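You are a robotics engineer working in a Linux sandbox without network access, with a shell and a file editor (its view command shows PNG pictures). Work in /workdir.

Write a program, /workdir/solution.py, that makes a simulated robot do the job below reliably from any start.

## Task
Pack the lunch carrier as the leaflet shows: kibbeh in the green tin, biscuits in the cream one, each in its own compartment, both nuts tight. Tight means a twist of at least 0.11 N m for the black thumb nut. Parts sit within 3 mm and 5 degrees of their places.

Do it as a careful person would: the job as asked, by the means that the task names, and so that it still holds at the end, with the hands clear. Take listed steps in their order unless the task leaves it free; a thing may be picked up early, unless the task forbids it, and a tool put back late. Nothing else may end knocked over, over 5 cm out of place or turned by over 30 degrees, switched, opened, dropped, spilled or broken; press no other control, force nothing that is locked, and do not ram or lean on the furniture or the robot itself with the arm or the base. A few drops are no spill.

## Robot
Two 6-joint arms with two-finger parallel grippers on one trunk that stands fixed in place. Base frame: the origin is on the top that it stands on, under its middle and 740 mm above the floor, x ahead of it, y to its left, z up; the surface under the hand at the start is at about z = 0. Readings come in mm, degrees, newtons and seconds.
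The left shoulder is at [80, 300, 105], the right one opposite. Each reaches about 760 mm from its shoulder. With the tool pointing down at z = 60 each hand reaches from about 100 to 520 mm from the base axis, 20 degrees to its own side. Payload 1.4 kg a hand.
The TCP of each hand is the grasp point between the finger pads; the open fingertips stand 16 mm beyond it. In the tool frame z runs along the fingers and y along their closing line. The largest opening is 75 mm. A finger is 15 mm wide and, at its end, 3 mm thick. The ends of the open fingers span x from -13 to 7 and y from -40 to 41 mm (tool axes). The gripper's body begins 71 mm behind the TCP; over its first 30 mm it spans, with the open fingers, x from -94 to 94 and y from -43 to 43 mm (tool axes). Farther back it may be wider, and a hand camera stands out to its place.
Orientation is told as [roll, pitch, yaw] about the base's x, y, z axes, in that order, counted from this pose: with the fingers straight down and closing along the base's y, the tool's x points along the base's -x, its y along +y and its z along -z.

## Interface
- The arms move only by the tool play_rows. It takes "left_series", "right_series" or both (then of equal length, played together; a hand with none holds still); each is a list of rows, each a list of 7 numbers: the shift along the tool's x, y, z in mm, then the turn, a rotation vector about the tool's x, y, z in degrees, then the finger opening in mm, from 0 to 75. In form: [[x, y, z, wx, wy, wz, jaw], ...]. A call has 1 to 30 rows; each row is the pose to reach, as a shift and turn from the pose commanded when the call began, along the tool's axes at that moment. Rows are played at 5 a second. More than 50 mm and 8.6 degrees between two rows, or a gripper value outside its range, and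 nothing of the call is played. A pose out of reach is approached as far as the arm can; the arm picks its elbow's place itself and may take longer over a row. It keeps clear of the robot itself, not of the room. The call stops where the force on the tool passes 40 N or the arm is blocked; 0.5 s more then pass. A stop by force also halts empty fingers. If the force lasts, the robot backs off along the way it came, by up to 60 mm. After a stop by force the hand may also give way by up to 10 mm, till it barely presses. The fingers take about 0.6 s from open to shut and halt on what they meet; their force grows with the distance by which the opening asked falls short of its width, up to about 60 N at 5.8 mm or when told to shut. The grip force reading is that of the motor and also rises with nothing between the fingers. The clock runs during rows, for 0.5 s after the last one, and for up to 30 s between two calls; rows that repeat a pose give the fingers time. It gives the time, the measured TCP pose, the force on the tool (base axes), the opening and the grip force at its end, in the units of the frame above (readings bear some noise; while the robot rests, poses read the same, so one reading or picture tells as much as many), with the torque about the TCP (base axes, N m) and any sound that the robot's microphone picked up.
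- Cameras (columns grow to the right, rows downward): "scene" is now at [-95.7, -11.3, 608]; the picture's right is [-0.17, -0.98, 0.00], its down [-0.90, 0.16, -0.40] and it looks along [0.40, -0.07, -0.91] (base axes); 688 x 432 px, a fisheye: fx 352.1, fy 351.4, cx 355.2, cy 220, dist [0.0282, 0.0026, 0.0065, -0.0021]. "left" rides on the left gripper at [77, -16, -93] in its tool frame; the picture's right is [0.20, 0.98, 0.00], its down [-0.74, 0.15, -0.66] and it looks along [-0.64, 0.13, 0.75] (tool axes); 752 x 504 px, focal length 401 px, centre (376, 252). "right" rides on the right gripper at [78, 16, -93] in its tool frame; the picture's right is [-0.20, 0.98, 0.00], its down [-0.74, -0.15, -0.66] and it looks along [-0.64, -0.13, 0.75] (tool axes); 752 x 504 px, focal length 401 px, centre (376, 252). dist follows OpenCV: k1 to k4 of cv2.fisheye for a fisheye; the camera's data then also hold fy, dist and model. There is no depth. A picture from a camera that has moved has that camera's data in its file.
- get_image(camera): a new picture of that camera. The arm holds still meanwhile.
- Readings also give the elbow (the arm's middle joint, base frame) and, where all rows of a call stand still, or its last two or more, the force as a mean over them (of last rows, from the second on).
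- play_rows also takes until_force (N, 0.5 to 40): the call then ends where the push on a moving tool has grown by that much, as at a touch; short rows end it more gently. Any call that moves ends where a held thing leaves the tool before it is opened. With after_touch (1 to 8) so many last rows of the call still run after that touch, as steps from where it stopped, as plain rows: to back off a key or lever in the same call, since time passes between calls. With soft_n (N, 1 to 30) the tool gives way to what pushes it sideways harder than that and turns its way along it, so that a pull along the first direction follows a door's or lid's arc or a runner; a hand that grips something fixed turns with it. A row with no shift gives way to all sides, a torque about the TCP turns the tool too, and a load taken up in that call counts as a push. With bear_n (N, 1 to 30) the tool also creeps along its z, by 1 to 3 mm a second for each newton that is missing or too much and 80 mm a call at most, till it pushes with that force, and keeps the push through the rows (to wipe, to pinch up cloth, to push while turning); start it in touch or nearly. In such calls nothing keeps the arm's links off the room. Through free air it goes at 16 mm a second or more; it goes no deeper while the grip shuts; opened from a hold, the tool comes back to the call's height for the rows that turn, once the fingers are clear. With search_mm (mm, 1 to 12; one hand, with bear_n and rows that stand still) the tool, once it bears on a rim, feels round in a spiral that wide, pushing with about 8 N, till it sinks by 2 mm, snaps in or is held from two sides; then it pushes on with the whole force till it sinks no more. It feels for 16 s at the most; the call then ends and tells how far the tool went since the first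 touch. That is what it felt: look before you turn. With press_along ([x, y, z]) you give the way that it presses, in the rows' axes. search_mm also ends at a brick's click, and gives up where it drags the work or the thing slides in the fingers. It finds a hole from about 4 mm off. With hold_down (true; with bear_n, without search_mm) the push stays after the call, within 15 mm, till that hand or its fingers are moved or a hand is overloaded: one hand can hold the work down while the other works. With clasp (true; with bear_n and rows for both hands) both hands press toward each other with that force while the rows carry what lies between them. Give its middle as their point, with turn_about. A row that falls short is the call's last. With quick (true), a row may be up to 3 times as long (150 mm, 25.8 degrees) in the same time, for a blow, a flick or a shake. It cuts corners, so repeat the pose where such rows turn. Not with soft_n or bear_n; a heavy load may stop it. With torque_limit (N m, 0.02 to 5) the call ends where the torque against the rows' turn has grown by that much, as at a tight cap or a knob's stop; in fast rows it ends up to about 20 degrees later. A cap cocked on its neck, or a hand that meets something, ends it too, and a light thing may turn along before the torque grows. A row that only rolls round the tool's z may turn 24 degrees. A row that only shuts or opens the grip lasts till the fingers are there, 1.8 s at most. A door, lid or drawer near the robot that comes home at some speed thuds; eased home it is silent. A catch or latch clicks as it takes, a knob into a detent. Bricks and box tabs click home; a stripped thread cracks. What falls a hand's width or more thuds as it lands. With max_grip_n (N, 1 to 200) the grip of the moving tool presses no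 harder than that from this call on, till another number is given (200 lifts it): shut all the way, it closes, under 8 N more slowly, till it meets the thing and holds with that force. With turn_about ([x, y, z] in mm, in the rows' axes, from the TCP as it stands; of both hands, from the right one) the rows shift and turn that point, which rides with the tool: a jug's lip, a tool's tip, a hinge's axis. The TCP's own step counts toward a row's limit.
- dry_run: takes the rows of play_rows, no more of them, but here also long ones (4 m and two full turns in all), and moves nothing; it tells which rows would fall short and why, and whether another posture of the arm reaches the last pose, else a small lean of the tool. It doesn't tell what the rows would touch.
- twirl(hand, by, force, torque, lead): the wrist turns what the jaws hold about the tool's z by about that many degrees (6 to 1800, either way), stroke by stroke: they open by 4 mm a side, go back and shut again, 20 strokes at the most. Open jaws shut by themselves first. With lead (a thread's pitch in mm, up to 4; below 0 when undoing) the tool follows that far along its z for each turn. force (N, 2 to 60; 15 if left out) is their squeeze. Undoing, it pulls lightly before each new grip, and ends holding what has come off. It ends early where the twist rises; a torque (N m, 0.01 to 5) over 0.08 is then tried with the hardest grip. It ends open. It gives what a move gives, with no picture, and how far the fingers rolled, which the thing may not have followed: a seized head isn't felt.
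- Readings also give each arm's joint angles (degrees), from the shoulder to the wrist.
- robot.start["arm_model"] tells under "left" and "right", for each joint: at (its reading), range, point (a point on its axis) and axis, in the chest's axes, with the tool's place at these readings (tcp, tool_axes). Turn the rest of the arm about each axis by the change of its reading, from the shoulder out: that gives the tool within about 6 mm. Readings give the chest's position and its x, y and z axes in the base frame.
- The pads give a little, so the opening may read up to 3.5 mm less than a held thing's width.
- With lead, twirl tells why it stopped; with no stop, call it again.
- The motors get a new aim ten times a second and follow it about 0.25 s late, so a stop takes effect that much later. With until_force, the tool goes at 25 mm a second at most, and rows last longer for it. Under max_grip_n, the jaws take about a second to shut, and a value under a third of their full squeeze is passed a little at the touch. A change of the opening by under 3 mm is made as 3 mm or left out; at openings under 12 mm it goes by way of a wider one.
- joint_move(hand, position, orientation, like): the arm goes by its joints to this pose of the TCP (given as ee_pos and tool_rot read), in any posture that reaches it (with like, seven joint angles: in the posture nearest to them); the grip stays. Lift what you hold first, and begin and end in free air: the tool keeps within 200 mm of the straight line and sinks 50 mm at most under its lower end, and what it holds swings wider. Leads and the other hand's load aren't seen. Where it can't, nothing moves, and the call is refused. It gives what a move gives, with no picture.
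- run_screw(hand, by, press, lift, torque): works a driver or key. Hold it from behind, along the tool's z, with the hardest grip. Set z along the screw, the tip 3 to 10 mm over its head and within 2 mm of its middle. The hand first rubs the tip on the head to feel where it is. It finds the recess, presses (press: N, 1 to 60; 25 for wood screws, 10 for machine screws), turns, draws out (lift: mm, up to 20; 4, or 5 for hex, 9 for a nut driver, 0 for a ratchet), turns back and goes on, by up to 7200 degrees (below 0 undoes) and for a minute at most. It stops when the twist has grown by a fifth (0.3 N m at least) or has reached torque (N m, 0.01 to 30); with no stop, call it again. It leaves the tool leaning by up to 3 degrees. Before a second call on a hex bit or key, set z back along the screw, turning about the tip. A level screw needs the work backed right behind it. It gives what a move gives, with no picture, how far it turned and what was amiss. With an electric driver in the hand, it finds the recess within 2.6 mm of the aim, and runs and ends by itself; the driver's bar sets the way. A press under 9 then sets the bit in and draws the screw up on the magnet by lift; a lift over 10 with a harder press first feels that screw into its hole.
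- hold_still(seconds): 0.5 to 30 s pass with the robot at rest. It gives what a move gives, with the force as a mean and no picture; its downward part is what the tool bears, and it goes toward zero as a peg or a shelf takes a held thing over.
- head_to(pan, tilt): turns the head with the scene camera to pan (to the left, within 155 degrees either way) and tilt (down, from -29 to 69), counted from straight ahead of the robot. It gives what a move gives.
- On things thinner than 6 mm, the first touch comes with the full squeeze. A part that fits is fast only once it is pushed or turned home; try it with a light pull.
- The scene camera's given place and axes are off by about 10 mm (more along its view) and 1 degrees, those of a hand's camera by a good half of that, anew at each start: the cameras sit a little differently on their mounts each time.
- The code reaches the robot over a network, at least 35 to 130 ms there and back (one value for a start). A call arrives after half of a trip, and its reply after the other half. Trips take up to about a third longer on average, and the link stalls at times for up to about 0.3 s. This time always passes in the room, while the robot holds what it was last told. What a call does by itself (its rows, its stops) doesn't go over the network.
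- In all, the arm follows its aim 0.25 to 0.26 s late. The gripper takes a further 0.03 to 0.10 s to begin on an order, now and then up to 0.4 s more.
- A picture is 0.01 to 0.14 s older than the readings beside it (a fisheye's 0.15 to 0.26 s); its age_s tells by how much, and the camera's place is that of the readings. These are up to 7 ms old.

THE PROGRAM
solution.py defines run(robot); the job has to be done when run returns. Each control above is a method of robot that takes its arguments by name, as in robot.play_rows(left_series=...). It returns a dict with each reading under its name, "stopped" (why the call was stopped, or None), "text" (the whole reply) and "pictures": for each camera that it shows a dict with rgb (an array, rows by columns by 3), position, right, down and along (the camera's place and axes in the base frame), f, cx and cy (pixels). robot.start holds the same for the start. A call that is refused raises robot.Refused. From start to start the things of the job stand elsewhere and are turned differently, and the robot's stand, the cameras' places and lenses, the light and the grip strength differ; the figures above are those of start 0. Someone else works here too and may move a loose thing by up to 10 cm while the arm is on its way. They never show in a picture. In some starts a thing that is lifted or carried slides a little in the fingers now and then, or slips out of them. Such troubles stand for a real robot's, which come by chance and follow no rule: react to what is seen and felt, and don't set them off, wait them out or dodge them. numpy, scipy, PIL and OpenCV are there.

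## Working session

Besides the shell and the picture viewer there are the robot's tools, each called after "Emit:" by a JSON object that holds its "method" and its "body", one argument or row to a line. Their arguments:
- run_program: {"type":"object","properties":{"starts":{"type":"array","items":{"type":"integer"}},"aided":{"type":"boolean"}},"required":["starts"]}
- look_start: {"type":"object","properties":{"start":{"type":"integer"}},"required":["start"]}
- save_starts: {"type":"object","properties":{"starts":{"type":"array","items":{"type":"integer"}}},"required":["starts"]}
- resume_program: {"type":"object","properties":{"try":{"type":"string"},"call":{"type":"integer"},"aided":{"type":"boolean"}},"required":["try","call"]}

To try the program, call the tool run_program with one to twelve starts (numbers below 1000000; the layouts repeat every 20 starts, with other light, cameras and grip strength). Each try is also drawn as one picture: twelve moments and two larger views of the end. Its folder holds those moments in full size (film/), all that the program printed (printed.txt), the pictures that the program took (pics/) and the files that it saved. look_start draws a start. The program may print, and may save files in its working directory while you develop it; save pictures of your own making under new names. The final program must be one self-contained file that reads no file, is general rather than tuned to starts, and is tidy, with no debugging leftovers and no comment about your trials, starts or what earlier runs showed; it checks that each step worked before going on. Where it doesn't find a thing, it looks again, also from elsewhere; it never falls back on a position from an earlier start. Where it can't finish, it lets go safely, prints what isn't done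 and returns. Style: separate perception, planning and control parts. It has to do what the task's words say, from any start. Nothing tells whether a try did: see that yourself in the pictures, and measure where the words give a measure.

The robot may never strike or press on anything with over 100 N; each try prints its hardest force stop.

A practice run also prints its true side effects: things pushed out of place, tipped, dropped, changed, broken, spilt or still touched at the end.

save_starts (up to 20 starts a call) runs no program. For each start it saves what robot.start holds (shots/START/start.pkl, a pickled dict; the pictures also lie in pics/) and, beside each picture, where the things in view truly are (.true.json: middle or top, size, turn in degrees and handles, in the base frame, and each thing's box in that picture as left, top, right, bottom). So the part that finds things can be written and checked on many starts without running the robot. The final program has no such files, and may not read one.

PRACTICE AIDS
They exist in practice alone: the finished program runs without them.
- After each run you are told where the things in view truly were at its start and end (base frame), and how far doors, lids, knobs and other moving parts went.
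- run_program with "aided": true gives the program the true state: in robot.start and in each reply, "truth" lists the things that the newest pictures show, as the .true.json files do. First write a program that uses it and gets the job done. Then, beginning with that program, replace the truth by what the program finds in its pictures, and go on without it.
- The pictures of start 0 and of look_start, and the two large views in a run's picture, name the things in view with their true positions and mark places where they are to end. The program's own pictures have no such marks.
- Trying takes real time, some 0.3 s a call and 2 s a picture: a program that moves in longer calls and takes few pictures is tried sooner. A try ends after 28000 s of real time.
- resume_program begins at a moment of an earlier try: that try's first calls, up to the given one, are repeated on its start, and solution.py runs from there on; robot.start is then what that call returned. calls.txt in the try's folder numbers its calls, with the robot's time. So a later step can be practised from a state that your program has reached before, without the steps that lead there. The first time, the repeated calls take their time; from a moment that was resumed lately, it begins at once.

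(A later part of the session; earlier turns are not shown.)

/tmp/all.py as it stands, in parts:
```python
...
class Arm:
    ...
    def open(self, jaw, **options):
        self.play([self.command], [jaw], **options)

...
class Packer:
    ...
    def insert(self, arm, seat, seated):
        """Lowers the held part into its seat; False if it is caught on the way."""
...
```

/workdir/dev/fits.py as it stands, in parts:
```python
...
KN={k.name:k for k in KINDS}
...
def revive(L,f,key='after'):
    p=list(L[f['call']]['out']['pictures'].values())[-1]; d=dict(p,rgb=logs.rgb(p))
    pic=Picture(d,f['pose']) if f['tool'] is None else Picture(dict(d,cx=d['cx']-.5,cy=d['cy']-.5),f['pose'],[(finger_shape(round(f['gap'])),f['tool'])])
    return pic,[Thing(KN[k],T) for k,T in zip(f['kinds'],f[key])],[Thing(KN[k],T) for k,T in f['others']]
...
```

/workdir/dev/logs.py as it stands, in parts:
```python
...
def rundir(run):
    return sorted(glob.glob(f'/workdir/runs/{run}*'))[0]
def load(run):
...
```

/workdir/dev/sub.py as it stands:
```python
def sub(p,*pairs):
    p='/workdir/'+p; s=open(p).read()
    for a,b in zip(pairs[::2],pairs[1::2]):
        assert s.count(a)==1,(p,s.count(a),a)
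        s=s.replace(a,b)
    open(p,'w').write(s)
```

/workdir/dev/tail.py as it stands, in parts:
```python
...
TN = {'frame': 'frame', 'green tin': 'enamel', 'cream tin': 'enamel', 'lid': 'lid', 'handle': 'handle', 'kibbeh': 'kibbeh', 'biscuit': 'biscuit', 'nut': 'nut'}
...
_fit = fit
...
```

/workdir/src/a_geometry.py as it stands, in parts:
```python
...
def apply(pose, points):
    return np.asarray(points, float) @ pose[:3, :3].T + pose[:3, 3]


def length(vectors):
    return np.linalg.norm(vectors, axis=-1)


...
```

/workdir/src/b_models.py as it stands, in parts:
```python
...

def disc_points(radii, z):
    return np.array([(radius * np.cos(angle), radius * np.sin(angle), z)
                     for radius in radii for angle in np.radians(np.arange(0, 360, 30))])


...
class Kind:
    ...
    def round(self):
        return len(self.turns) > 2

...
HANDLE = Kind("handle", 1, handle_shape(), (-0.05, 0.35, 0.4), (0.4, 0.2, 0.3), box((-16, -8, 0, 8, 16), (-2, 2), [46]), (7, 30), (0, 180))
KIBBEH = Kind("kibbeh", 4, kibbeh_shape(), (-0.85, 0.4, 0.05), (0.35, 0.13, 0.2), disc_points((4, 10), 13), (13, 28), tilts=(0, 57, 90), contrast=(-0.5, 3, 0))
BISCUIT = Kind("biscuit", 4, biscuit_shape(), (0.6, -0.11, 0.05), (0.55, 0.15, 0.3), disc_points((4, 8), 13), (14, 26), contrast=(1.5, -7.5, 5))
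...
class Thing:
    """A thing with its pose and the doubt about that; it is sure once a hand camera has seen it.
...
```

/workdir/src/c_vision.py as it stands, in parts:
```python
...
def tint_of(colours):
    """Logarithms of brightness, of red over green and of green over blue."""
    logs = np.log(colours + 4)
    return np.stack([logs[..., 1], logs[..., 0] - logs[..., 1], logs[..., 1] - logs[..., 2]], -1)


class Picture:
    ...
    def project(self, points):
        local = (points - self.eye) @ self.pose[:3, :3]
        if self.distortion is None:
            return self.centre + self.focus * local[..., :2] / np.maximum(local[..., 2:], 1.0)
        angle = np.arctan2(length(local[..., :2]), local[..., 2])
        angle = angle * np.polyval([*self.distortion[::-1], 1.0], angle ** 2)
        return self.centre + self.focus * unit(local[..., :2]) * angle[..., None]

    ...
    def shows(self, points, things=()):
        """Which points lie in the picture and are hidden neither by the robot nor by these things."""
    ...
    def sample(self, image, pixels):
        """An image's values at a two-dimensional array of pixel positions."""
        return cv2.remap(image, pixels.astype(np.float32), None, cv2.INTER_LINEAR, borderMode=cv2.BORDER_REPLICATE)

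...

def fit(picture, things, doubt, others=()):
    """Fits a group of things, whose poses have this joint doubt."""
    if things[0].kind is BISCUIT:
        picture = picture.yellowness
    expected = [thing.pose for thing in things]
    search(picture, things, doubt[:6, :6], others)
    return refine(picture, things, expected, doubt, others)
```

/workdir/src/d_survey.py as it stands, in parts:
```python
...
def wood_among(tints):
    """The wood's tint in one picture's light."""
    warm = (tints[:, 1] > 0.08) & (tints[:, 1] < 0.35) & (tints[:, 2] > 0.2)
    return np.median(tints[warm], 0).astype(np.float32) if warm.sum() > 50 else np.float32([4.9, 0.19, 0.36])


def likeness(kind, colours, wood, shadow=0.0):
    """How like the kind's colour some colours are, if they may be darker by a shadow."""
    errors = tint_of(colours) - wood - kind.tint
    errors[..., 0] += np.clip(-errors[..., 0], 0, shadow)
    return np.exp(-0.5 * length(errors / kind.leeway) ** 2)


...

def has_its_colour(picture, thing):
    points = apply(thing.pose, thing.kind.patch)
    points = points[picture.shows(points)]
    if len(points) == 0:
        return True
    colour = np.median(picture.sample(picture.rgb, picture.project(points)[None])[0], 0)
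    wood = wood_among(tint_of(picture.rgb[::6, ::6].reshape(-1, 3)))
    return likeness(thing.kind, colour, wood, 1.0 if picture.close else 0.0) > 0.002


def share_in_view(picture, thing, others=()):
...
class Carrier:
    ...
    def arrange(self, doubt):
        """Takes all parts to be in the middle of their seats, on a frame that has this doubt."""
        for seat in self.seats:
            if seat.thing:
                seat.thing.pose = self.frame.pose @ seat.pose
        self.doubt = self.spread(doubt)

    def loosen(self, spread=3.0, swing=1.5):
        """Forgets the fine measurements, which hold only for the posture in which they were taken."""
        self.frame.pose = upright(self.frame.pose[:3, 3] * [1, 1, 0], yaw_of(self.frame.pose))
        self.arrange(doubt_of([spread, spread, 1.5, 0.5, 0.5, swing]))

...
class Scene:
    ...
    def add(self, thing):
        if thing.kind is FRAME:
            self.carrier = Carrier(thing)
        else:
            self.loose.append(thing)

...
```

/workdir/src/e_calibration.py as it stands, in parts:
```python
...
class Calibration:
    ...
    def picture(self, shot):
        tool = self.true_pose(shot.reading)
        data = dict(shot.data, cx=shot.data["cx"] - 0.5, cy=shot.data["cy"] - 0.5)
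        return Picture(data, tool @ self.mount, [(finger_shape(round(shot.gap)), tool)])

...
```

```bash
cd /workdir && cat src/e_calibration.py dev/tail.py dev/core.py dev/sub.py dev/plantest.py dev/tr.sh dev/tq.sh
```

```text
# ======================================================================================
# Perception: finding the robot's own errors
# ======================================================================================

class FingerOutline:
    """The edges of the two fingers, in the axes of the hand camera as it was designed."""

    OUTER = [((5.72, 23.89, -52.58), (5.84, 10.03, -19.77)), ((5.63, 8.32, -16.61), (5.45, 4.27, 5.8)),
             ((4.42, 1.7, 14.77), (4.42, 0.7, 14.77))]
    INNER = [((1.36, 0.1, 13.74), (-5.55, 0.14, 13.77)), ((-14, -0.02, 4.9), (-53.37, 2.56, -38.7))]
    radius = 60.0

    def __init__(self, side, gap):
        rows = []
        for line, end in itertools.product(self.OUTER + (self.INNER if gap > 50 else []), ENDS):
            start, stop = apply(inverse(nominal_camera_mount(side)), (np.array(line) + [0, gap / 2, 0]) * [1, end, 1])
            count = int(np.ceil(length(stop - start) / 2))
            rows += [(start + (index + 0.5) / count * (stop - start), (stop - start) / count) for index in range(count)]
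        self.points, self.stretches = np.array(rows).transpose(1, 0, 2)
        self.middle = self.points.mean(0)

    def edges_seen_from(self, eye):
        return self.points - self.middle, self.stretches, np.ones(len(self.points), bool)

    def hides(self, eye, points, grow):
        return np.zeros(len(points), bool)


@dataclass
class Shot:
    """A hand camera's picture with the readings beside it."""
    data: dict
    reading: np.ndarray
    gap: float


class Calibration:
    """One arm's errors: the zeros of its joints, the place of its stand and the seat of its camera."""

    SIZES = np.array([0.5, 0.5, 0.5, 1.5, 1.5, 3.0, 4.0, 4.0, 4.0])
    MOUNT_DOUBT = doubt_of([4, 4, 8, 0.4, 0.4, 0.4])

    def __init__(self, side):
        self.side = side
        self.kinematics = Kinematics(side)
        self.errors = np.zeros(len(self.SIZES))
        self.mount = nominal_camera_mount(side)
        self.home = None

    def pose_at(self, joints):
        """Where the tool truly is when the joints read this."""
        return shift(*self.errors[6:]) @ self.kinematics.forward(joints + self.errors[:6])

    def joints_for(self, pose):
        joints = self.kinematics.solve(shift(*-self.errors[6:]) @ pose)
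        return None if joints is None else joints - self.errors[:6]

    def true_pose(self, reading):
        return self.pose_at(self.kinematics.solve(reading))

    def picture(self, shot):
        tool = self.true_pose(shot.reading)
        data = dict(shot.data, cx=shot.data["cx"] - 0.5, cy=shot.data["cy"] - 0.5)
        return Picture(data, tool @ self.mount, [(finger_shape(round(shot.gap)), tool)])

    def fit_mount(self, shots):
        """Finds the camera's seat from where it sees the fingers."""
        views = []
        for shot in shots:
            picture = self.picture(shot)
            picture.pose, picture.blockers = np.eye(4), []
            outline = FingerOutline(self.side, shot.gap)
            views.append((picture, Thing(types.SimpleNamespace(shape=outline), shift(*outline.middle))))
        guesses = []
        for picture, fingers in views[:5]:
            arm = lever(fingers.shape.middle)
            fit(picture, [fingers], arm @ self.MOUNT_DOUBT @ arm.T)
            guesses.append(untwist(fingers.pose @ shift(*-fingers.shape.middle)))
        error = np.median(guesses, 0)
        for reach in (4, 3, 2):
            stiffness, pull = np.linalg.inv(self.MOUNT_DOUBT), np.zeros(6)
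            for picture, fingers in views:
                fingers.pose = twist(error) @ shift(*fingers.shape.middle)
                arm = lever(fingers.shape.middle)
                doubt = arm @ self.MOUNT_DOUBT @ arm.T
                result = refine(picture, [fingers], [fingers.pose], doubt, reaches=(reach, reach))
                information = arm.T @ result.information @ arm * result.overall ** 2
                stiffness = stiffness + information
                pull += information @ untwist(fingers.pose @ shift(*-fingers.shape.middle))
            error = np.linalg.solve(stiffness, pull)
        self.mount = nominal_camera_mount(self.side) @ inverse(twist(error))


class Adjustment:
    """Finds the joint errors with which all sightings of the large things agree best."""

    WOBBLE = doubt_of([0.5, 0.5, 0.5, 0.25, 0.25, 0.25])

    def __init__(self, calibrations):
        self.calibrations = calibrations
        self.sightings = []
        self.anchors = {}

    def observe(self, calibration, shot, things):
        """Fits the things that a shot shows well and solves anew; tells how many were seen."""
        picture = calibration.picture(shot)
        known = sum(sighting[0] is calibration for sighting in self.sightings)
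        lean = 4 if known < 2 else 2.5
        before = len(self.sightings)
        for thing in things:
            if length(thing.middle - picture.eye) > 420 or share_in_view(picture, thing) < 0.7:
                continue
            seen = Thing(thing.kind, thing.pose)
            spread = 19 if known < 2 else 7 if thing in self.anchors else 13
            result = fit(picture, [seen], doubt_of([spread, spread, 6, lean, lean, 1 if thing.kind.round else 4]),
                         others=[other for other in things if other is not thing])
            if result.overall > 0.55 and has_its_colour(picture, seen):
                arm = lever(seen.pose[:3, 3] - picture.eye)
                doubt = 4 * result.doubt + arm @ self.WOBBLE @ arm.T + doubt_of([0] * 5 + [90 * thing.kind.round])
                self.sightings.append((calibration, calibration.kinematics.solve(shot.reading), thing,
                                       inverse(picture.pose) @ seen.pose, np.linalg.inv(np.linalg.cholesky(doubt))))
                self.anchors.setdefault(thing, thing.pose)
        if len(self.sightings) > before:
            self.solve()
        return len(self.sightings) - before

    def solve(self):
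        things = list(self.anchors)
        split = len(Calibration.SIZES) * len(self.calibrations)
        sizes = np.concatenate([Calibration.SIZES for _ in self.calibrations]
                               + [(20, 20, 0.2, 0.1, 0.1, 5) if thing.kind is FRAME else (20, 20, 6, 3, 3, 5)
                                  for thing in things])

        def residuals(values):
            for calibration, errors in zip(self.calibrations, values[:split].reshape(len(self.calibrations), -1)):
                calibration.errors = errors
            for thing, step in zip(things, values[split:].reshape(-1, 6)):
                thing.pose = nudged(self.anchors[thing], step)
            return np.concatenate([values / sizes] + [
                (calibration.pose_at(calibration.home) - calibration.kinematics.forward(calibration.home))[:3, 3] / 2.5
                for calibration in self.calibrations] + [
                scale @ nudge_between(calibration.pose_at(joints) @ calibration.mount @ seen, thing.pose)
                for calibration, joints, thing, seen, scale in self.sightings])

        start = np.concatenate([calibration.errors for calibration in self.calibrations]
                               + [nudge_between(self.anchors[thing], thing.pose) for thing in things])
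        residuals(least_squares(residuals, start, loss="soft_l1", f_scale=2.0, x_scale=sizes, max_nfev=15).x)
        for thing in things:
            thing.doubt = doubt_of([1.5, 1.5, 1.5, 0.5, 0.5, 0.5])


def head_correction(picture, things):
    """How the head camera truly sits, from where it sees things whose places are known."""
    copies = [Thing(thing.kind, thing.pose) for thing in things]
    arm = lever(copies[0].pose[:3, 3] - picture.eye)
    doubt = arm @ doubt_of([7, 7, 12, 0.8, 0.8, 0.8], picture.pose[:3, :3]) @ arm.T
    fit(picture, copies, joint_doubt(copies, doubt, [doubt_of([1, 1, 1, 0.3, 0.3, 0.5])] * (len(copies) - 1)))
    return inverse(picture.pose) @ things[0].pose @ inverse(copies[0].pose) @ picture.pose

# ---------------- development only ----------------
import pickle, time, traceback, sys
np.set_printoptions(suppress=True, precision=1, linewidth=200)
class Logged:
    def __init__(s, robot):
        s._r = robot; s.start = robot.start; s.Refused = robot.Refused; s.log = [dict(call='start', kw={}, out=s._strip(robot.start))]; s.truth = robot.start.get('truth'); s.time = 0
    def _strip(s, o):
        o = dict(o); o.pop('text', None) if not o.get('stopped') else None
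        if o.get('pictures'): o['pictures'] = {k: {a: b for a, b in p.items() if a != 'rgb'} for k, p in o['pictures'].items()}
        return o
    def __getattr__(s, name):
        f = getattr(s._r, name)
        def call(**kw):
            try: o = f(**kw)
            except s._r.Refused as e:
                s.log.append(dict(call=name, kw=kw, refused=str(e))); trace('REFUSED', e); raise
            for p in (o.get('pictures') or {}).values(): p['call'] = len(s.log)
            s.log.append(dict(call=name, kw=kw, out=s._strip(o))); s.time = o.get('time_s', s.time)
            if o.get('truth'): s.truth = o['truth']
            odd = {k: v for k, v in o.items() if v and (k in ('stopped', 'heard') or 'reach' in k)}
            if odd: trace('!!', odd)
            return o
        return call
    def things(s, name):
        t = s.truth or []; t = t['things'] if isinstance(t, dict) else t
        return [x for x in t if name in x['name']]
TRACE = open('trace.txt', 'w'); FITS = []; T0 = time.time()
def trace(*a): print(len(R.log)-1, f'{R.time:.0f}s', *a, file=TRACE, flush=True)
import base64
TN = {'frame': 'frame', 'green tin': 'enamel', 'cream tin': 'enamel', 'lid': 'lid', 'handle': 'handle', 'kibbeh': 'kibbeh', 'biscuit': 'biscuit', 'nut': 'nut'}
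def versus(t):
    c = [x for x in R.things(TN[t.kind.name])]
    if not c: return f'{t.kind.name} {t.middle} t{tilt_of(t.pose):.0f}'
    x = min(c, key=lambda x: length(x['centre']-t.middle))
    return f"{t.kind.name} err{t.middle-x['centre']}" + ('' if t.kind.round else f" y{wrap(yaw_of(t.pose)-x['yaw'],180):.1f}") + f" t{tilt_of(t.pose):.1f}/{x['tilt']}"
_pinit = Picture.__init__
def _pi(self, shot, *a, **k): _pinit(self, shot, *a, **k); self.call = shot.get('call', 0)
Picture.__init__ = _pi
_fit = fit
def fit(picture, things, doubt, play=None, others=()):
    before = [t.pose for t in things]; r = _fit(picture, things, doubt, play, others); who = sys._getframe(1).f_code.co_name
    if isinstance(things[0].kind, Kind):
        hand = picture.distortion is None
        FITS.append(dict(call=picture.call, who=who, pose=picture.pose, tool=picture.blockers[0][1] if hand else None, gap=2*picture.blockers[0][0].solids[0].corners[:, 1].min() if hand else 0, kinds=[t.kind.name for t in things], before=before,
                         after=[t.pose for t in things], others=[(t.kind.name, t.pose) for t in others], doubt=doubt, play=play, match=r.match, evidence=r.evidence))
        if who == 'fit_swung': FITS[-1]['who'] = who = sys._getframe(2).f_code.co_name; who = FITS[-1]['who'] = sys._getframe(3).f_code.co_name if who == 'fit_loose' else who
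        if hand and who != 'observe' and (who != 'identify' or r.overall > .45): trace(f' fit{len(FITS)-1}', who, f'm{r.overall:.2f}', versus(things[0]), *([versus(things[-1])] if len(things) > 1 else []))
    return r
def traced(cls, name, after=None, before=None):
    f = getattr(cls, name)
    def g(self, *a, **k):
        if before: trace(name, before(self, *a, **k))
        try: r = f(self, *a, **k)
        except Exception as e:
            if not getattr(e, 'told', 0): trace('TROUBLE' if isinstance(e, Trouble) else 'ERROR', name, repr(e)[:300]); e.told = 1
            raise
        if after: trace(name, after(self, r, *a, **k))
        return r
    setattr(cls, name, g)
def snap(name):
    j = JOB[0]; car = j.scene.carrier
    SNAPS[len(R.log)-1] = dict(name=name, arms={s: dict(errors=a.calibration.errors, mount=a.calibration.mount, command=a.command, jaw=a.jaw, hold=a.hold) for s, a in j.crew.arms.items()}, head=j.lookout.head_error,
        loose=[(t.kind.name, t.pose, t.doubt) for t in j.scene.loose], held=j.scene.held and (j.scene.held.kind.name, j.scene.held.pose, None), clutter=j.scene.clutter,
        frame=car and car.frame.pose, seats=car and [(s.pose, s.thing is not None) for s in car.seats])
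    return name
SNAPS = {}; JOB = []
_jinit = Job.__init__
def _ji(self, robot): _jinit(self, robot); JOB.append(self)
Job.__init__ = _ji
traced(Lookout, 'take_stock', lambda s, r, p: '; '.join(versus(t) for t in s.scene.things))
traced(Lookout, 'search', None, lambda s, k: k.name)
traced(Adjustment, 'observe', lambda s, r, c, *a: f'{c.side} {r} {c.errors}')
traced(Packer, 'advance', None, lambda s, k: snap(k.name))
traced(Packer, 'choose', lambda s, r, t: f'{r.side} lean{180-tilt_of(r.thing.pose@r.grasp):.0f} cost{r.cost:.1f} at{r.thing.middle}')
traced(Packer, 'seat', None, lambda s, arm, seat, goal: f'{seat.pose[:3,3]} heading{yaw_of(goal@inverse(arm.hold)@pose_of(TOOL_DOWN)):.0f}')
traced(Packer, 'set_down', None, lambda s, arm: '')
traced(Arm, 'descend', lambda s, r, goal, *a: f'left {r:.1f} err{nudge_between(goal, s.pose)}')
traced(Arm, 'grip', lambda s, r, h: f'jaw{s.jaw} gap{s.gap} f{s.squeeze}')
traced(Fastener, 'measure', lambda s, r: f'h{r:.2f} off{(inverse(s.seat.thing.pose)@s.arm.pose@inverse(s.threading.grasp))[:3,3]} ' + ' '.join(f"{x['name'][:5]}{x['centre']}y{x['yaw']}" for n in ('nut', 'frame') for x in R.things(n) if n != 'nut' or length(x['centre']-s.seat.thing.middle) < 20))
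traced(Fastener, 'stroke', lambda s, r, yaws, torque: f"{r} {torque} M{R.log[-3]['out'][s.arm.side+'_moment']} F{R.log[-3]['out'][s.arm.side+'_force']}")
traced(Fastener, 'approach', lambda s, r: f'{s.arm.side} lean{180-tilt_of(s.threading.grasp):.0f} x{len(s.threading.yaws)} lags {s.lags[0]} {s.lags[1]}', lambda s: snap('fasten'))
def restore(job, text):
    S = pickle.loads(base64.b64decode(text)); KN = {k.name: k for k in KINDS}; sc = job.scene
    sc.clutter = S['clutter']; sc.loose = [Thing(KN[k], T, d) for k, T, d in S['loose']]; sc.held = S['held'] and Thing(KN[S['held'][0]], S['held'][1]); sc.carrier = Carrier(Thing(FRAME, S['frame']))
    for seat, (T, full) in zip(sc.carrier.seats, S['seats']): seat.pose = T; seat.thing = Thing(seat.kind, T) if full else None
    sc.carrier.loosen(); job.lookout.head_error = S['head']
    for s, a in job.crew.arms.items():
        x = S['arms'][s]; a.calibration.errors = x['errors']; a.calibration.mount = x['mount']; a.command = x['command']; a.jaw = x['jaw']; a.hold = x['hold']
traced(Carrier, 'accept', lambda s, r, seat, t: f'{r} {untwist(inverse(seat.pose)@s.local(t.pose))}')
traced(Lookout, 'search_carrier', None, lambda s, k: k.name)
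traced(Job, 'recover', None, lambda s, t: repr(t)[:150])
traced(Job, 'give_up', None, lambda s: '')
traced(Fastener, 'tighten', lambda s, r, *a: f'{r}')
_run = run
def run(robot):
    global R
    R = Logged(robot)
    try: (globals().get('experiment') or _run)(R)
    except Exception: trace(traceback.format_exc()[-900:]); print(traceback.format_exc()[-300:])
    finally:
        trace(f'END real {time.time()-T0:.0f}s cpu {time.process_time():.0f}s'); pickle.dump(R.log, open('log.pkl', 'wb')); pickle.dump((FITS, SNAPS), open('fits.pkl', 'wb'))
import glob, sys, os
sys.path.insert(0,'/workdir/dev')
exec(compile(''.join(open(f).read() for f in sorted(glob.glob('/workdir/src/*.py'))),'/tmp/all.py','exec'))
open('/tmp/all.py','w').write(''.join(open(f).read() for f in sorted(glob.glob('/workdir/src/*.py'))))
import pickle, json, time, logs
from PIL import Image
np.set_printoptions(suppress=True, precision=2, linewidth=200)
def overlay(pic, things, others=(), zoom=2, crop=True, pad=25, gamma=0.7, size=None):
    o = Outline(pic, things, others); im = (255*(pic.rgb/255)**gamma).astype(np.uint8)
    lo = np.maximum(o.pixels.min(0)-pad, 0).astype(int) if crop and len(o.pixels) else np.zeros(2, int); hi = np.minimum(o.pixels.max(0)+pad, pic.size).astype(int) if crop and len(o.pixels) else pic.size
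    if size: zoom = min(size[0]/(hi-lo)[0], size[1]/(hi-lo)[1])
    im = cv2.resize(im[lo[1]:hi[1], lo[0]:hi[0]], None, fx=zoom, fy=zoom, interpolation=cv2.INTER_CUBIC)
    for p, out in zip((o.pixels-lo+.5)*zoom-.5, o.outer): cv2.circle(im, tuple((p*16).round().astype(int)), 14, (255,0,255) if out else (0,255,255), -1, cv2.LINE_AA, 4)
    return im[::-1, ::-1] if pic.distortion is None else im
def sheet(ims, cols, labels=None, name='/tmp/a.png'):
    w = max(i.shape[1] for i in ims); h = max(i.shape[0] for i in ims); S = np.zeros((h*((len(ims)+cols-1)//cols), w*cols, 3), np.uint8)
    for k, im in enumerate(ims):
        y, x = (k//cols)*h, (k%cols)*w; S[y:y+im.shape[0], x:x+im.shape[1]] = im
        if labels: cv2.putText(S, str(labels[k]), (x+3, y+13), 0, 0.45, (255,255,0), 1)
    Image.fromarray(S).save(name)
def sub(p,*pairs):
    p='/workdir/'+p; s=open(p).read()
    for a,b in zip(pairs[::2],pairs[1::2]):
        assert s.count(a)==1,(p,s.count(a),a)
        s=s.replace(a,b)
    open(p,'w').write(s)
exec(open('/workdir/dev/dataset.py').read())
H={'frame':56,'green tin':20,'cream tin':20,'lid':14,'handle':27,'nut':9.5,'kibbeh':13,'biscuit':13}
EXTRA={3:[(155,-346,9.5)],7:[],11:[(150,-400,9.5)],19:[(186,-408,9.5)]}
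def true_scene(s):
    _,pic,tr=next(start_pics([s])); sc=Scene()
    for k in KINDS:
        for t in truth_of(k,tr):
            R=about_z(t['yaw'])@about_y(t['tilt'] if k.small else 0)
            if k is KIBBEH and t['tilt']>100: R=R@about_y(180)
            sc.add(Thing(k,pose_of(R,np.array(t['centre'])-R@[0,0,H[k.name]])))
    for p in EXTRA.get(s%20,[]):
        if sc.lacking(NUT)>0: sc.add(Thing(NUT,upright(np.array(p)-[0,0,9.5])))
    pic.blockers=pic.blockers[:2]; o=Overhead(pic); sc.map_clutter(o)
    sc.clutter=sc.clutter[(sc.clutter[:,0]>440)&(sc.clutter[:,2]!=55)]
    o.wooden|=(np.abs(o.PLACES[...,1])<450)&(o.PLACES[...,0]<450)
    return sc
def desc(T,side):
    k=Kinematics(side); q=k.solve(T); return f'lean{np.degrees(np.arcsin(-T[2,0]))*1:.0f} m{k.margin(q):.0f}'
FAIL=[]
for s in map(int,sys.argv[1:]):
    sc=true_scene(s); cal={x:Calibration(x) for x in SIDES}; P=Planner(sc,cal); out=[]; t0=time.time(); J={x:PARKED for x in SIDES}
    def go(side,T,gap,load=None,without=None):
        q0=J[side]; q=cal[side].joints_for(T); r=P.room(side,without).route(J[side],q,gap,load); J[side]=q
        if r is None: out.append('NOROUTE'); FAIL.append((s,side,q0,q,gap,load,P.room(side,without)))
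    for seat in sc.carrier.seats:
        kind=seat.kind
        for n in range(5):
            if not sc.loose_ones(kind): out.append('MISSING'); break
            pk=P.next_pick(sc.loose_ones(kind),J)
            if pk is None: out.append(f'{kind.name[:3]}:NONE'); sc.loose.remove(sc.loose_ones(kind)[0]); break
            other=SIDES[pk.side=='left']; J[other]=PARKED; h=HANDLING[kind]
            way=way_to(pk.thing,pk.grasp); go(pk.side,way[0],h.opening); J[pk.side]=cal[pk.side].joints_for(way[1]); hold=inverse(pk.grasp)
            c,ch=P.seating(pk.side,kind,hold)
            if ch:
                w=way_into(sc.carrier.frame,*ch,hold); go(pk.side,w[0],h.release,(kind.shape,hold),pk.thing)
                out.append(f'{kind.name[:3]}:{pk.side[0].upper()}{180-tilt_of(way[2]):.0f}({pk.cost:.1f})'); sc.loose.remove(pk.thing); ch[0].thing=pk.thing; sc.carrier.arrange(); J[pk.side]=cal[pk.side].joints_for(w[0]); break
            pose=P.stopover(pk.side,pk.thing,hold)[1]; go(pk.side,shift(z=45)@pose@pk.grasp,h.release,(kind.shape,hold),pk.thing)
            tl=tilt_of(pose); m=apply(pose,kind.shape.middle); out.append(f'{kind.name[:3]}:{pk.side[0].upper()}->({m[0]:.0f},{m[1]:.0f},t{tl:.0f})')
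            pk.thing.pose=resting(kind,m,0 if tl<45 else 90,yaw_of(pose) if tl<45 else bearing(pose[:3,2]),kind.shape.lowest(pose)-1).pose
    for seat in sc.carrier.seats[-2:]:
        if seat.thing:
            th=P.threading(seat.thing); out.append('NOTHREAD' if th is None else f'thr:{th.side[0].upper()}{180-tilt_of(th.grasp):.0f}x{len(th.yaws)}({th.cost:.1f})')
    print(s,f'{time.time()-t0:.0f}s',' '.join(out),flush=True)
#!/bin/bash
# usage: tr.sh RUN from to
awk -v a=$2 -v b=$3 '$1>=a && $1<=b && $1+0==$1' /workdir/runs/$1/trace.txt | sed -E 's/ [0-9]+s / /; s/ +/ /g; s/\[ /[/g' | cut -c1-${4:-170}
#!/bin/bash
# like tr.sh, but only the best of consecutive fits by the same caller on the same picture
/workdir/dev/tr.sh $1 $2 $3 300 | python -c "
import sys,re
W=int('${4:-150}'); prev=None
def out(p):
    if p: print(p[2][:W])
for l in sys.stdin:
    l=l.rstrip(); m=re.match(r'(\d+) fit\d+ (\w+) m([\d.]+) (\w+)',l)
    if m and m[2] in ('follow_held',):
        key=(m[1],m[2],m[4])
        if prev and prev[0]==key: prev=max(prev,(key,float(m[3]),l),key=lambda x:x[1])
        else: out(prev); prev=(key,float(m[3]),l)
    elif m and m[2]=='identify' and '${5:-}'=='': pass
    else: out(prev); prev=None; print(l[:W])
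out(prev)"
```

```bash
cd /workdir && cat dev/dataset.py dev/logs.py dev/fits.py dev/both.py dev/relerr.py | cut -c1-260; ls exp | tail -20; ls runs | tail -20
```

```text
exec(open('/workdir/dev/core.py').read())
def rd(o,s): a=o[s+'_tool_rot']; return pose_of(about_z(a[2])@about_y(a[1])@about_x(a[0])@TOOL_DOWN,o[s+'_ee_pos'])
def blockers(o):
    out=[(MAST,np.eye(4)),(STANDS,np.eye(4))]
    for s in SIDES:
        k=Kinematics(s); T=rd(o,s); out+=[(arm_shape(k,k.solve(T)),np.eye(4)),(HAND,T),(finger_shape(75),T)]
    return out
TN={'frame':'frame','green tin':'enamel','cream tin':'enamel','lid':'lid','handle':'handle','kibbeh':'kibbeh','biscuit':'biscuit','nut':'nut'}
def truth_of(kind,tr,pic=None):
    ts=[t for t in tr if TN[kind.name] in t['name']]
    if 'tin' in kind.name:
        ts=sorted(ts,key=lambda t:t['centre'][0])
        if len(ts)==2: ts=[ts[kind.name!='green tin']]
        elif ts: ts=ts if (ts[0]['centre'][0]<330)==(kind.name=='green tin') else []
    return ts
def start_pics(ids):
    for s in ids:
        st=pickle.load(open(f'/workdir/shots/{s}/start.pkl','rb')); yield s,Picture(st['pictures']['scene'],None,blockers(st)),json.load(open(f'/workdir/shots/{s}/pics/000_scene.true.json'))['things']
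import glob, pickle, re, numpy as np
from PIL import Image
def rundir(run):
    return sorted(glob.glob(f'/workdir/runs/{run}*'))[0]
def load(run):
    d=rundir(run); L=pickle.load(open(d+'/log.pkl','rb'))
    files=sorted(glob.glob(d+'/pics/*.png'), key=lambda f:int(re.match(r'\d+',f.split('/')[-1])[0]))
    by={k:[f for f in files if f.endswith(k+'.png')] for k in ('left','right','scene')}
    need={k:sum(k in (l.get('out',{}).get('pictures') or {}) for l in L) for k in by}
    for k in by: by[k]=by[k][len(by[k])-need[k]:]
    for l in L:
        for k,p in (l.get('out',{}).get('pictures') or {}).items(): p['file']=by[k].pop(0)
    return L
def rgb(p): return np.array(Image.open(p['file']).convert('RGB'))
# usage: fits.py RUN cols N.. (overlay of logged fits; Nb = before the fit; Nf = full picture)
exec(open('/workdir/dev/dataset.py').read())
KN={k.name:k for k in KINDS}
def load_fits(run):
    return logs.load(run), *pickle.load(open(logs.rundir(run)+'/fits.pkl','rb'))
def revive(L,f,key='after'):
    p=list(L[f['call']]['out']['pictures'].values())[-1]; d=dict(p,rgb=logs.rgb(p))
    pic=Picture(d,f['pose']) if f['tool'] is None else Picture(dict(d,cx=d['cx']-.5,cy=d['cy']-.5),f['pose'],[(finger_shape(round(f['gap'])),f['tool'])])
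    return pic,[Thing(KN[k],T) for k,T in zip(f['kinds'],f[key])],[Thing(KN[k],T) for k,T in f['others']]
if __name__=='__main__' and sys.argv[0].endswith('fits.py'):
    L,F,S=load_fits(sys.argv[1]); cols=int(sys.argv[2]); ims=[]; n=len(sys.argv)-3
    for a in sys.argv[3:]:
        f=F[int(a.rstrip('bf'))]; pic,th,ot=revive(L,f,'before' if 'b' in a else 'after')
        ims.append(overlay(pic,th,ot,crop='f' not in a,size=(1300/cols,min(1300/cols*.75,900/((n+cols-1)//cols)))))
    sheet(ims,cols,sys.argv[3:])
# usage: both.py cols RUN:N.. (overlay of a measure fit together with the held thing)
import sys; ARGS=sys.argv[1:]; sys.argv=['x']
exec(open('/workdir/dev/fits.py').read())
cols=int(ARGS[0]); ims=[]
for a in ARGS[1:]:
    run,n=a.split(':'); L,F,S=load_fits(run); pic,th,ot=revive(L,F[int(n)])
    ims.append(overlay(pic,th+ot,[],crop=False,size=(1400/cols,1400/cols*.67)))
sheet(ims,cols,ARGS[1:])
# error of held thing minus error of frame in the same picture, in axes (away from camera, left, up), per run and kind
exec(open('/workdir/dev/dataset.py').read())
import glob,collections
KN={k.name:k for k in KINDS}; TN={'frame':'frame','green tin':'enamel','cream tin':'enamel','lid':'lid','handle':'handle','nut':'nut'}
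kinds=sys.argv[2].split(',')
for d in sorted(glob.glob(f'/workdir/runs/{sys.argv[1]}*'),key=lambda d:int(d.split('start')[1])):
    L=pickle.load(open(d+'/log.pkl','rb')); F,S=pickle.load(open(d+'/fits.pkl','rb')); D=collections.defaultdict(list)
    for f in F:
        if f['who']=='measure' and f['others'] and f['others'][0][0] in kinds and f['tool'] is not None:
            tr=L[f['call']]['out']['truth']; tr=tr['things'] if isinstance(tr,dict) else tr
            def err(k,T):
                t=Thing(KN[k],T); c=[x for x in tr if TN[k] in x['name']]
                if not c: return np.full(4,np.nan)
                x=min(c,key=lambda x:length(x['centre']-t.middle)); return np.append(t.middle-x['centre'],wrap(yaw_of(T)-x['yaw'],180)*(not KN[k].round))
            k,T=f['others'][0]; eh=err(k,T); ef=err('frame',f['after'][0]); 
            if k=='nut':
                post=min((apply(f['after'][0],[e*78,0,0]) for e in ENDS),key=lambda p:length(p[:2]-T[:2,3]))
                ef[:3]+=np.cross(np.radians([0,0,ef[3]]),post-f['after'][0][:3,3]); ef[3]=0
            ray=T[:3,3]-f['pose'][:3,3]; A=about_z(bearing(ray)); r=eh-ef
            D[k,round(180-tilt_of(f['tool']),-1),round(tilt_of(pose_of(np.eye(3)))+np.degrees(np.arctan2(length(ray[:2]),-ray[2])),-1)].append([*(r[:3]@A),r[3],*(eh[:3]@A),*(ef[:3]@A)])
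    for k,v in D.items():
        v=np.array(v); m=np.nanmedian(v,0); print(d.split('start')[1],k,len(v),'rel',m[:4].round(1),'sd',np.nanstd(v,0)[:4].round(1),'held',m[4:7].round(1),'frame',m[7:].round(1))
e10.py
e11.py
e12.py
e13.py
e14.py
e15.py
e16.py
e17.py
e18.py
e2.py
e3.py
e4.py
e5.py
e6.py
e7.py
e8.py
e9.py
f1.py
g1.py
g2.py
032_start7
033_start0
033_start13
033_start14
033_start2
033_start5
033_start8
034_start5
035_start1
035_start10
035_start11
035_start12
035_start15
035_start16
035_start17
035_start18
035_start19
035_start3
035_start4
035_start9
```

```bash
cd /workdir && cat > /tmp/e1.py <<'EOF'
import sys; sys.path.insert(0,'/workdir/dev')
from sub import sub
sub('dev/tail.py',
"def fit(picture, things, doubt, play=None, others=()):\n    before = [t.pose for t in things]; r = _fit(picture, things, doubt, play, others)",
"def fit(picture, things, doubt, others=()):\n    before = [t.pose for t in things]; r = _fit(picture, things, doubt, others)",
"doubt=doubt, play=play, match","doubt=doubt, match",
"if who == 'fit_loose' else who","if who == 'refit' else who",
"if hand and who != 'observe' and (who != 'identify' or r.overall > .45)","if hand and who not in ('observe', '<listcomp>', 'merit') and (who != 'identify' or r.overall > .45)")
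sub('dev/plantest.py',"sc.carrier.arrange()","sc.carrier.loosen()")
sub('src/d_survey.py',
'''def has_its_colour(picture, thing):
    points = apply(thing.pose, thing.kind.patch)
    points = points[picture.shows(points)]
    if len(points) == 0:
        return True
    colour = np.median(picture.sample(picture.rgb, picture.project(points)[None])[0], 0)
    wood = wood_among(tint_of(picture.rgb[::6, ::6].reshape(-1, 3)))
    return likeness(thing.kind, colour, wood, 1.0 if picture.close else 0.0) > 0.002
''',
'''def has_its_colour(picture, thing):
    """Whether a good part of a thing has its kind's colour; the rest may lie in deep shade."""
    points = apply(thing.pose, thing.kind.patch)
    points = points[picture.shows(points)]
    if len(points) == 0:
        return True
    colours = picture.sample(picture.rgb, picture.project(points)[None])[0]
    wood = wood_among(tint_of(picture.rgb[::6, ::6].reshape(-1, 3)))
    return np.percentile(likeness(thing.kind, colours, wood, 1.0 if picture.close else 0.0), 72) > 0.004
''')
sub('src/b_models.py',
'''def disc_points(radii, z):
    return np.array([(radius * np.cos(angle), radius * np.sin(angle), z)
                     for radius in radii for angle in np.radians(np.arange(0, 360, 30))])''',
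'''def disc_points(radii, *heights):
    return np.array([(radius * np.cos(angle), radius * np.sin(angle), z)
                     for z in heights for radius in radii for angle in np.radians(np.arange(0, 360, 30))])''',
"disc_points((4, 10), 13)","disc_points((4, 10), 13, 5, 21)")
EOF
python /tmp/e1.py; cat > dev/colourtest.py <<'EOF'
import sys; ARGS=sys.argv[1:]; sys.argv=['x']
exec(open('/workdir/dev/fits.py').read())
import glob, collections
rows=collections.defaultdict(list)
for d in sorted(glob.glob(f'/workdir/runs/{ARGS[0]}*')):
    run=d.split('/')[-1]; L=logs.load(run+'' if not run.endswith('start1') else run); F,S=pickle.load(open(d+'/fits.pkl','rb')); cache={}
    if logs.rundir(run)!=d: continue
    seen=set()
    for n,f in enumerate(F):
        if len(f['kinds'])!=1 or f['who'] in('follow_held','measure') or f['match'][0]<.45: continue
        k=KN[f['kinds'][0]]; t=Thing(k,f['after'][0]); key=(f['call'],k.name,tuple((t.middle/8).round()))
        if key in seen: continue
        seen.add(key)
        if cache.get('call')!=f['call']: cache=dict(call=f['call'],pic=revive(L,f)[0]); cache['wood']=wood_among(tint_of(cache['pic'].rgb[::6,::6].reshape(-1,3)))
        pic=cache['pic']; tr=L[f['call']]['out'].get('truth') or []; tr=tr['things'] if isinstance(tr,dict) else tr
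        pos=any(TN[k.name] in x['name'] and length((x['centre']-t.middle)[:2])<(14 if pic.close else 28) for x in tr)
        P=apply(t.pose,k.patch); P=P[pic.shows(P)]
        if not len(P): continue
        c=pic.sample(pic.rgb,pic.project(P)[None])[0]; sh=1.0*pic.close
        rows[k.name,pic.close,pos].append((likeness(k,np.median(c,0),cache['wood'],sh),np.percentile(likeness(k,c,cache['wood'],sh),72),run[4:],n,f['match'][0]))
for key in sorted(rows):
    v=rows[key]; a=np.array([r[:2] for r in v],float)
    print(key,len(v),'old pass',(a[:,0]>.002).sum(),'new pass',[(a[:,1]>th).sum() for th in(.002,.004,.02,.05)], [(r[2],r[3],round(r[4],2),round(float(r[1]),3)) for r in v if (r[1]>.004)!=key[2]][:6])
EOF
python dev/colourtest.py 035
```

```text
('biscuit', False, False) 15 old pass 15 new pass [np.int64(15), np.int64(15), np.int64(15), np.int64(15)] [('start12', 25, np.float64(0.89), 0.965), ('start12', 27, np.float64(0.49), 0.846), ('start12', 30, np.float64(0.51), 0.799), ('start16', 17, np.float64(0.91), 0.991), ('start16', 18, np.float64(0.96), 0.992), ('start16', 21, np.float64(0.47), 0.79)]
('biscuit', False, True) 92 old pass 92 new pass [np.int64(92), np.int64(92), np.int64(92), np.int64(92)] []
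('biscuit', True, False) 48 old pass 47 new pass [np.int64(48), np.int64(48), np.int64(48), np.int64(48)] [('start10', 327, np.float64(0.85), 0.923), ('start11', 251, np.float64(0.54), 0.991), ('start11', 252, np.float64(0.48), 0.234), ('start11', 253, np.float64(0.58), 0.232), ('start12', 212, np.float64(0.45), 0.74), ('start12', 381, np.float64(0.46), 0.703)]
('biscuit', True, True) 138 old pass 138 new pass [np.int64(138), np.int64(138), np.int64(138), np.int64(138)] []
('cream tin', False, False) 4 old pass 4 new pass [np.int64(4), np.int64(4), np.int64(4), np.int64(4)] [('start12', 6, np.float64(0.7), 0.821), ('start15', 9, np.float64(0.47), 0.197), ('start4', 6, np.float64(0.67), 0.905), ('start9', 7, np.float64(0.53), 0.371)]
('cream tin', False, True) 10 old pass 10 new pass [np.int64(10), np.int64(10), np.int64(10), np.int64(10)] []
('cream tin', True, False) 25 old pass 23 new pass [np.int64(25), np.int64(25), np.int64(24), np.int64(23)] [('start1', 303, np.float64(0.56), 0.731), ('start11', 103, np.float64(0.5), 0.024), ('start11', 149, np.float64(0.46), 0.177), ('start12', 331, np.float64(0.58), 0.658), ('start12', 332, np.float64(0.49), 0.222), ('start15', 108, np.float64(0.6), 0.095)]
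('cream tin', True, True) 49 old pass 48 new pass [np.int64(49), np.int64(49), np.int64(49), np.int64(49)] []
('frame', False, False) 6 old pass 6 new pass [np.int64(6), np.int64(6), np.int64(6), np.int64(6)] [('start1', 1, np.float64(0.5), 0.531), ('start10', 1, np.float64(0.47), 0.242), ('start15', 1, np.float64(0.56), 0.621), ('start3', 1, np.float64(0.48), 0.764), ('start3', 2, np.float64(0.48), 0.242), ('start9', 4, np.float64(0.46), 0.978)]
('frame', False, True) 12 old pass 12 new pass [np.int64(12), np.int64(12), np.int64(12), np.int64(12)] []
('frame', True, False) 2 old pass 2 new pass [np.int64(2), np.int64(2), np.int64(2), np.int64(2)] [('start1', 34, np.float64(0.6), 0.818), ('start1', 35, np.float64(0.46), 0.17)]
('frame', True, True) 87 old pass 87 new pass [np.int64(87), np.int64(87), np.int64(87), np.int64(87)] []
('green tin', False, False) 1 old pass 1 new pass [np.int64(1), np.int64(1), np.int64(1), np.int64(1)] [('start3', 5, np.float64(0.52), 0.391)]
('green tin', False, True) 12 old pass 12 new pass [np.int64(12), np.int64(12), np.int64(12), np.int64(12)] []
('green tin', True, True) 58 old pass 58 new pass [np.int64(58), np.int64(58), np.int64(58), np.int64(58)] []
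('handle', False, False) 15 old pass 15 new pass [np.int64(15), np.int64(15), np.int64(15), np.int64(15)] [('start1', 15, np.float64(0.52), 0.159), ('start10', 18, np.float64(0.49), 0.2), ('start11', 13, np.float64(0.49), 0.279), ('start12', 17, np.float64(0.52), 0.13), ('start15', 17, np.float64(0.52), 0.398), ('start15', 18, np.float64(0.51), 0.239)]
('handle', False, True) 11 old pass 11 new pass [np.int64(11), np.int64(11), np.int64(11), np.int64(11)] []
('handle', True, False) 420 old pass 410 new pass [np.int64(415), np.int64(414), np.int64(405), np.int64(399)] [('start1', 41, np.float64(0.64), 0.711), ('start1', 70, np.float64(0.46), 0.252), ('start1', 90, np.float64(0.5), 0.45), ('start1', 91, np.float64(0.46), 0.427), ('start1', 93, np.float64(0.48), 0.435), ('start1', 108, np.float64(0.52), 0.187)]
('handle', True, True) 73 old pass 73 new pass [np.int64(73), np.int64(73), np.int64(73), np.int64(73)] []
('kibbeh', False, False) 7 old pass 7 new pass [np.int64(7), np.int64(7), np.int64(7), np.int64(7)] [('start1', 56, np.float64(0.5), 0.253), ('start12', 20, np.float64(0.75), 0.857), ('start12', 23, np.float64(0.6), 0.28), ('start16', 15, np.float64(0.91), 0.857), ('start16', 60, np.float64(0.48), 0.2), ('start17', 302, np.float64(0.48), 0.202)]
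('kibbeh', False, True) 110 old pass 110 new pass [np.int64(110), np.int64(110), np.int64(110), np.int64(110)] []
('kibbeh', True, False) 13 old pass 10 new pass [np.int64(10), np.int64(10), np.int64(8), np.int64(8)] [('start1', 110, np.float64(0.46), 0.803), ('start1', 111, np.float64(0.53), 0.622), ('start10', 182, np.float64(0.54), 0.013), ('start11', 80, np.float64(0.57), 0.782), ('start11', 81, np.float64(0.51), 0.5), ('start17', 166, np.float64(0.47), 0.018)]
('kibbeh', True, True) 217 old pass 213 new pass [np.int64(217), np.int64(217), np.int64(216), np.int64(208)] []
('lid', False, False) 9 old pass 9 new pass [np.int64(9), np.int64(9), np.int64(9), np.int64(8)] [('start1', 9, np.float64(0.5), 0.651), ('start1', 10, np.float64(0.47), 0.045), ('start11', 7, np.float64(0.48), 0.46), ('start12', 10, np.float64(0.8), 0.964), ('start16', 7, np.float64(0.64), 0.35), ('start17', 11, np.float64(0.78), 0.827)]
('lid', False, True) 7 old pass 7 new pass [np.int64(7), np.int64(7), np.int64(7), np.int64(7)] []
('lid', True, False) 30 old pass 28 new pass [np.int64(29), np.int64(29), np.int64(28), np.int64(28)] [('start1', 484, np.float64(0.47), 0.72), ('start1', 519, np.float64(0.46), 0.919), ('start11', 105, np.float64(0.5), 0.101), ('start11', 150, np.float64(0.49), 0.059), ('start12', 199, np.float64(0.46), 0.28), ('start15', 42, np.float64(0.57), 0.177)]
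('lid', True, True) 56 old pass 56 new pass [np.int64(56), np.int64(56), np.int64(56), np.int64(54)] []
('nut', False, False) 48 old pass 46 new pass [np.int64(48), np.int64(47), np.int64(46), np.int64(46)] [('start1', 29, np.float64(0.63), 0.363), ('start1', 30, np.float64(0.57), 0.585), ('start1', 31, np.float64(0.54), 0.017), ('start1', 32, np.float64(0.56), 0.222), ('start10', 34, np.float64(0.68), 0.818), ('start11', 24, np.float64(0.51), 0.33)]
('nut', False, True) 62 old pass 62 new pass [np.int64(62), np.int64(62), np.int64(62), np.int64(62)] []
('nut', True, False) 251 old pass 226 new pass [np.int64(242), np.int64(242), np.int64(236), np.int64(229)] [('start1', 119, np.float64(0.66), 0.046), ('start1', 233, np.float64(0.91), 0.792), ('start1', 263, np.float64(0.49), 0.979), ('start1', 369, np.float64(0.96), 0.418), ('start1', 370, np.float64(0.55), 0.72), ('start1', 444, np.float64(0.48), 0.098)]
('nut', True, True) 63 old pass 63 new pass [np.int64(63), np.int64(63), np.int64(63), np.int64(63)] []
```

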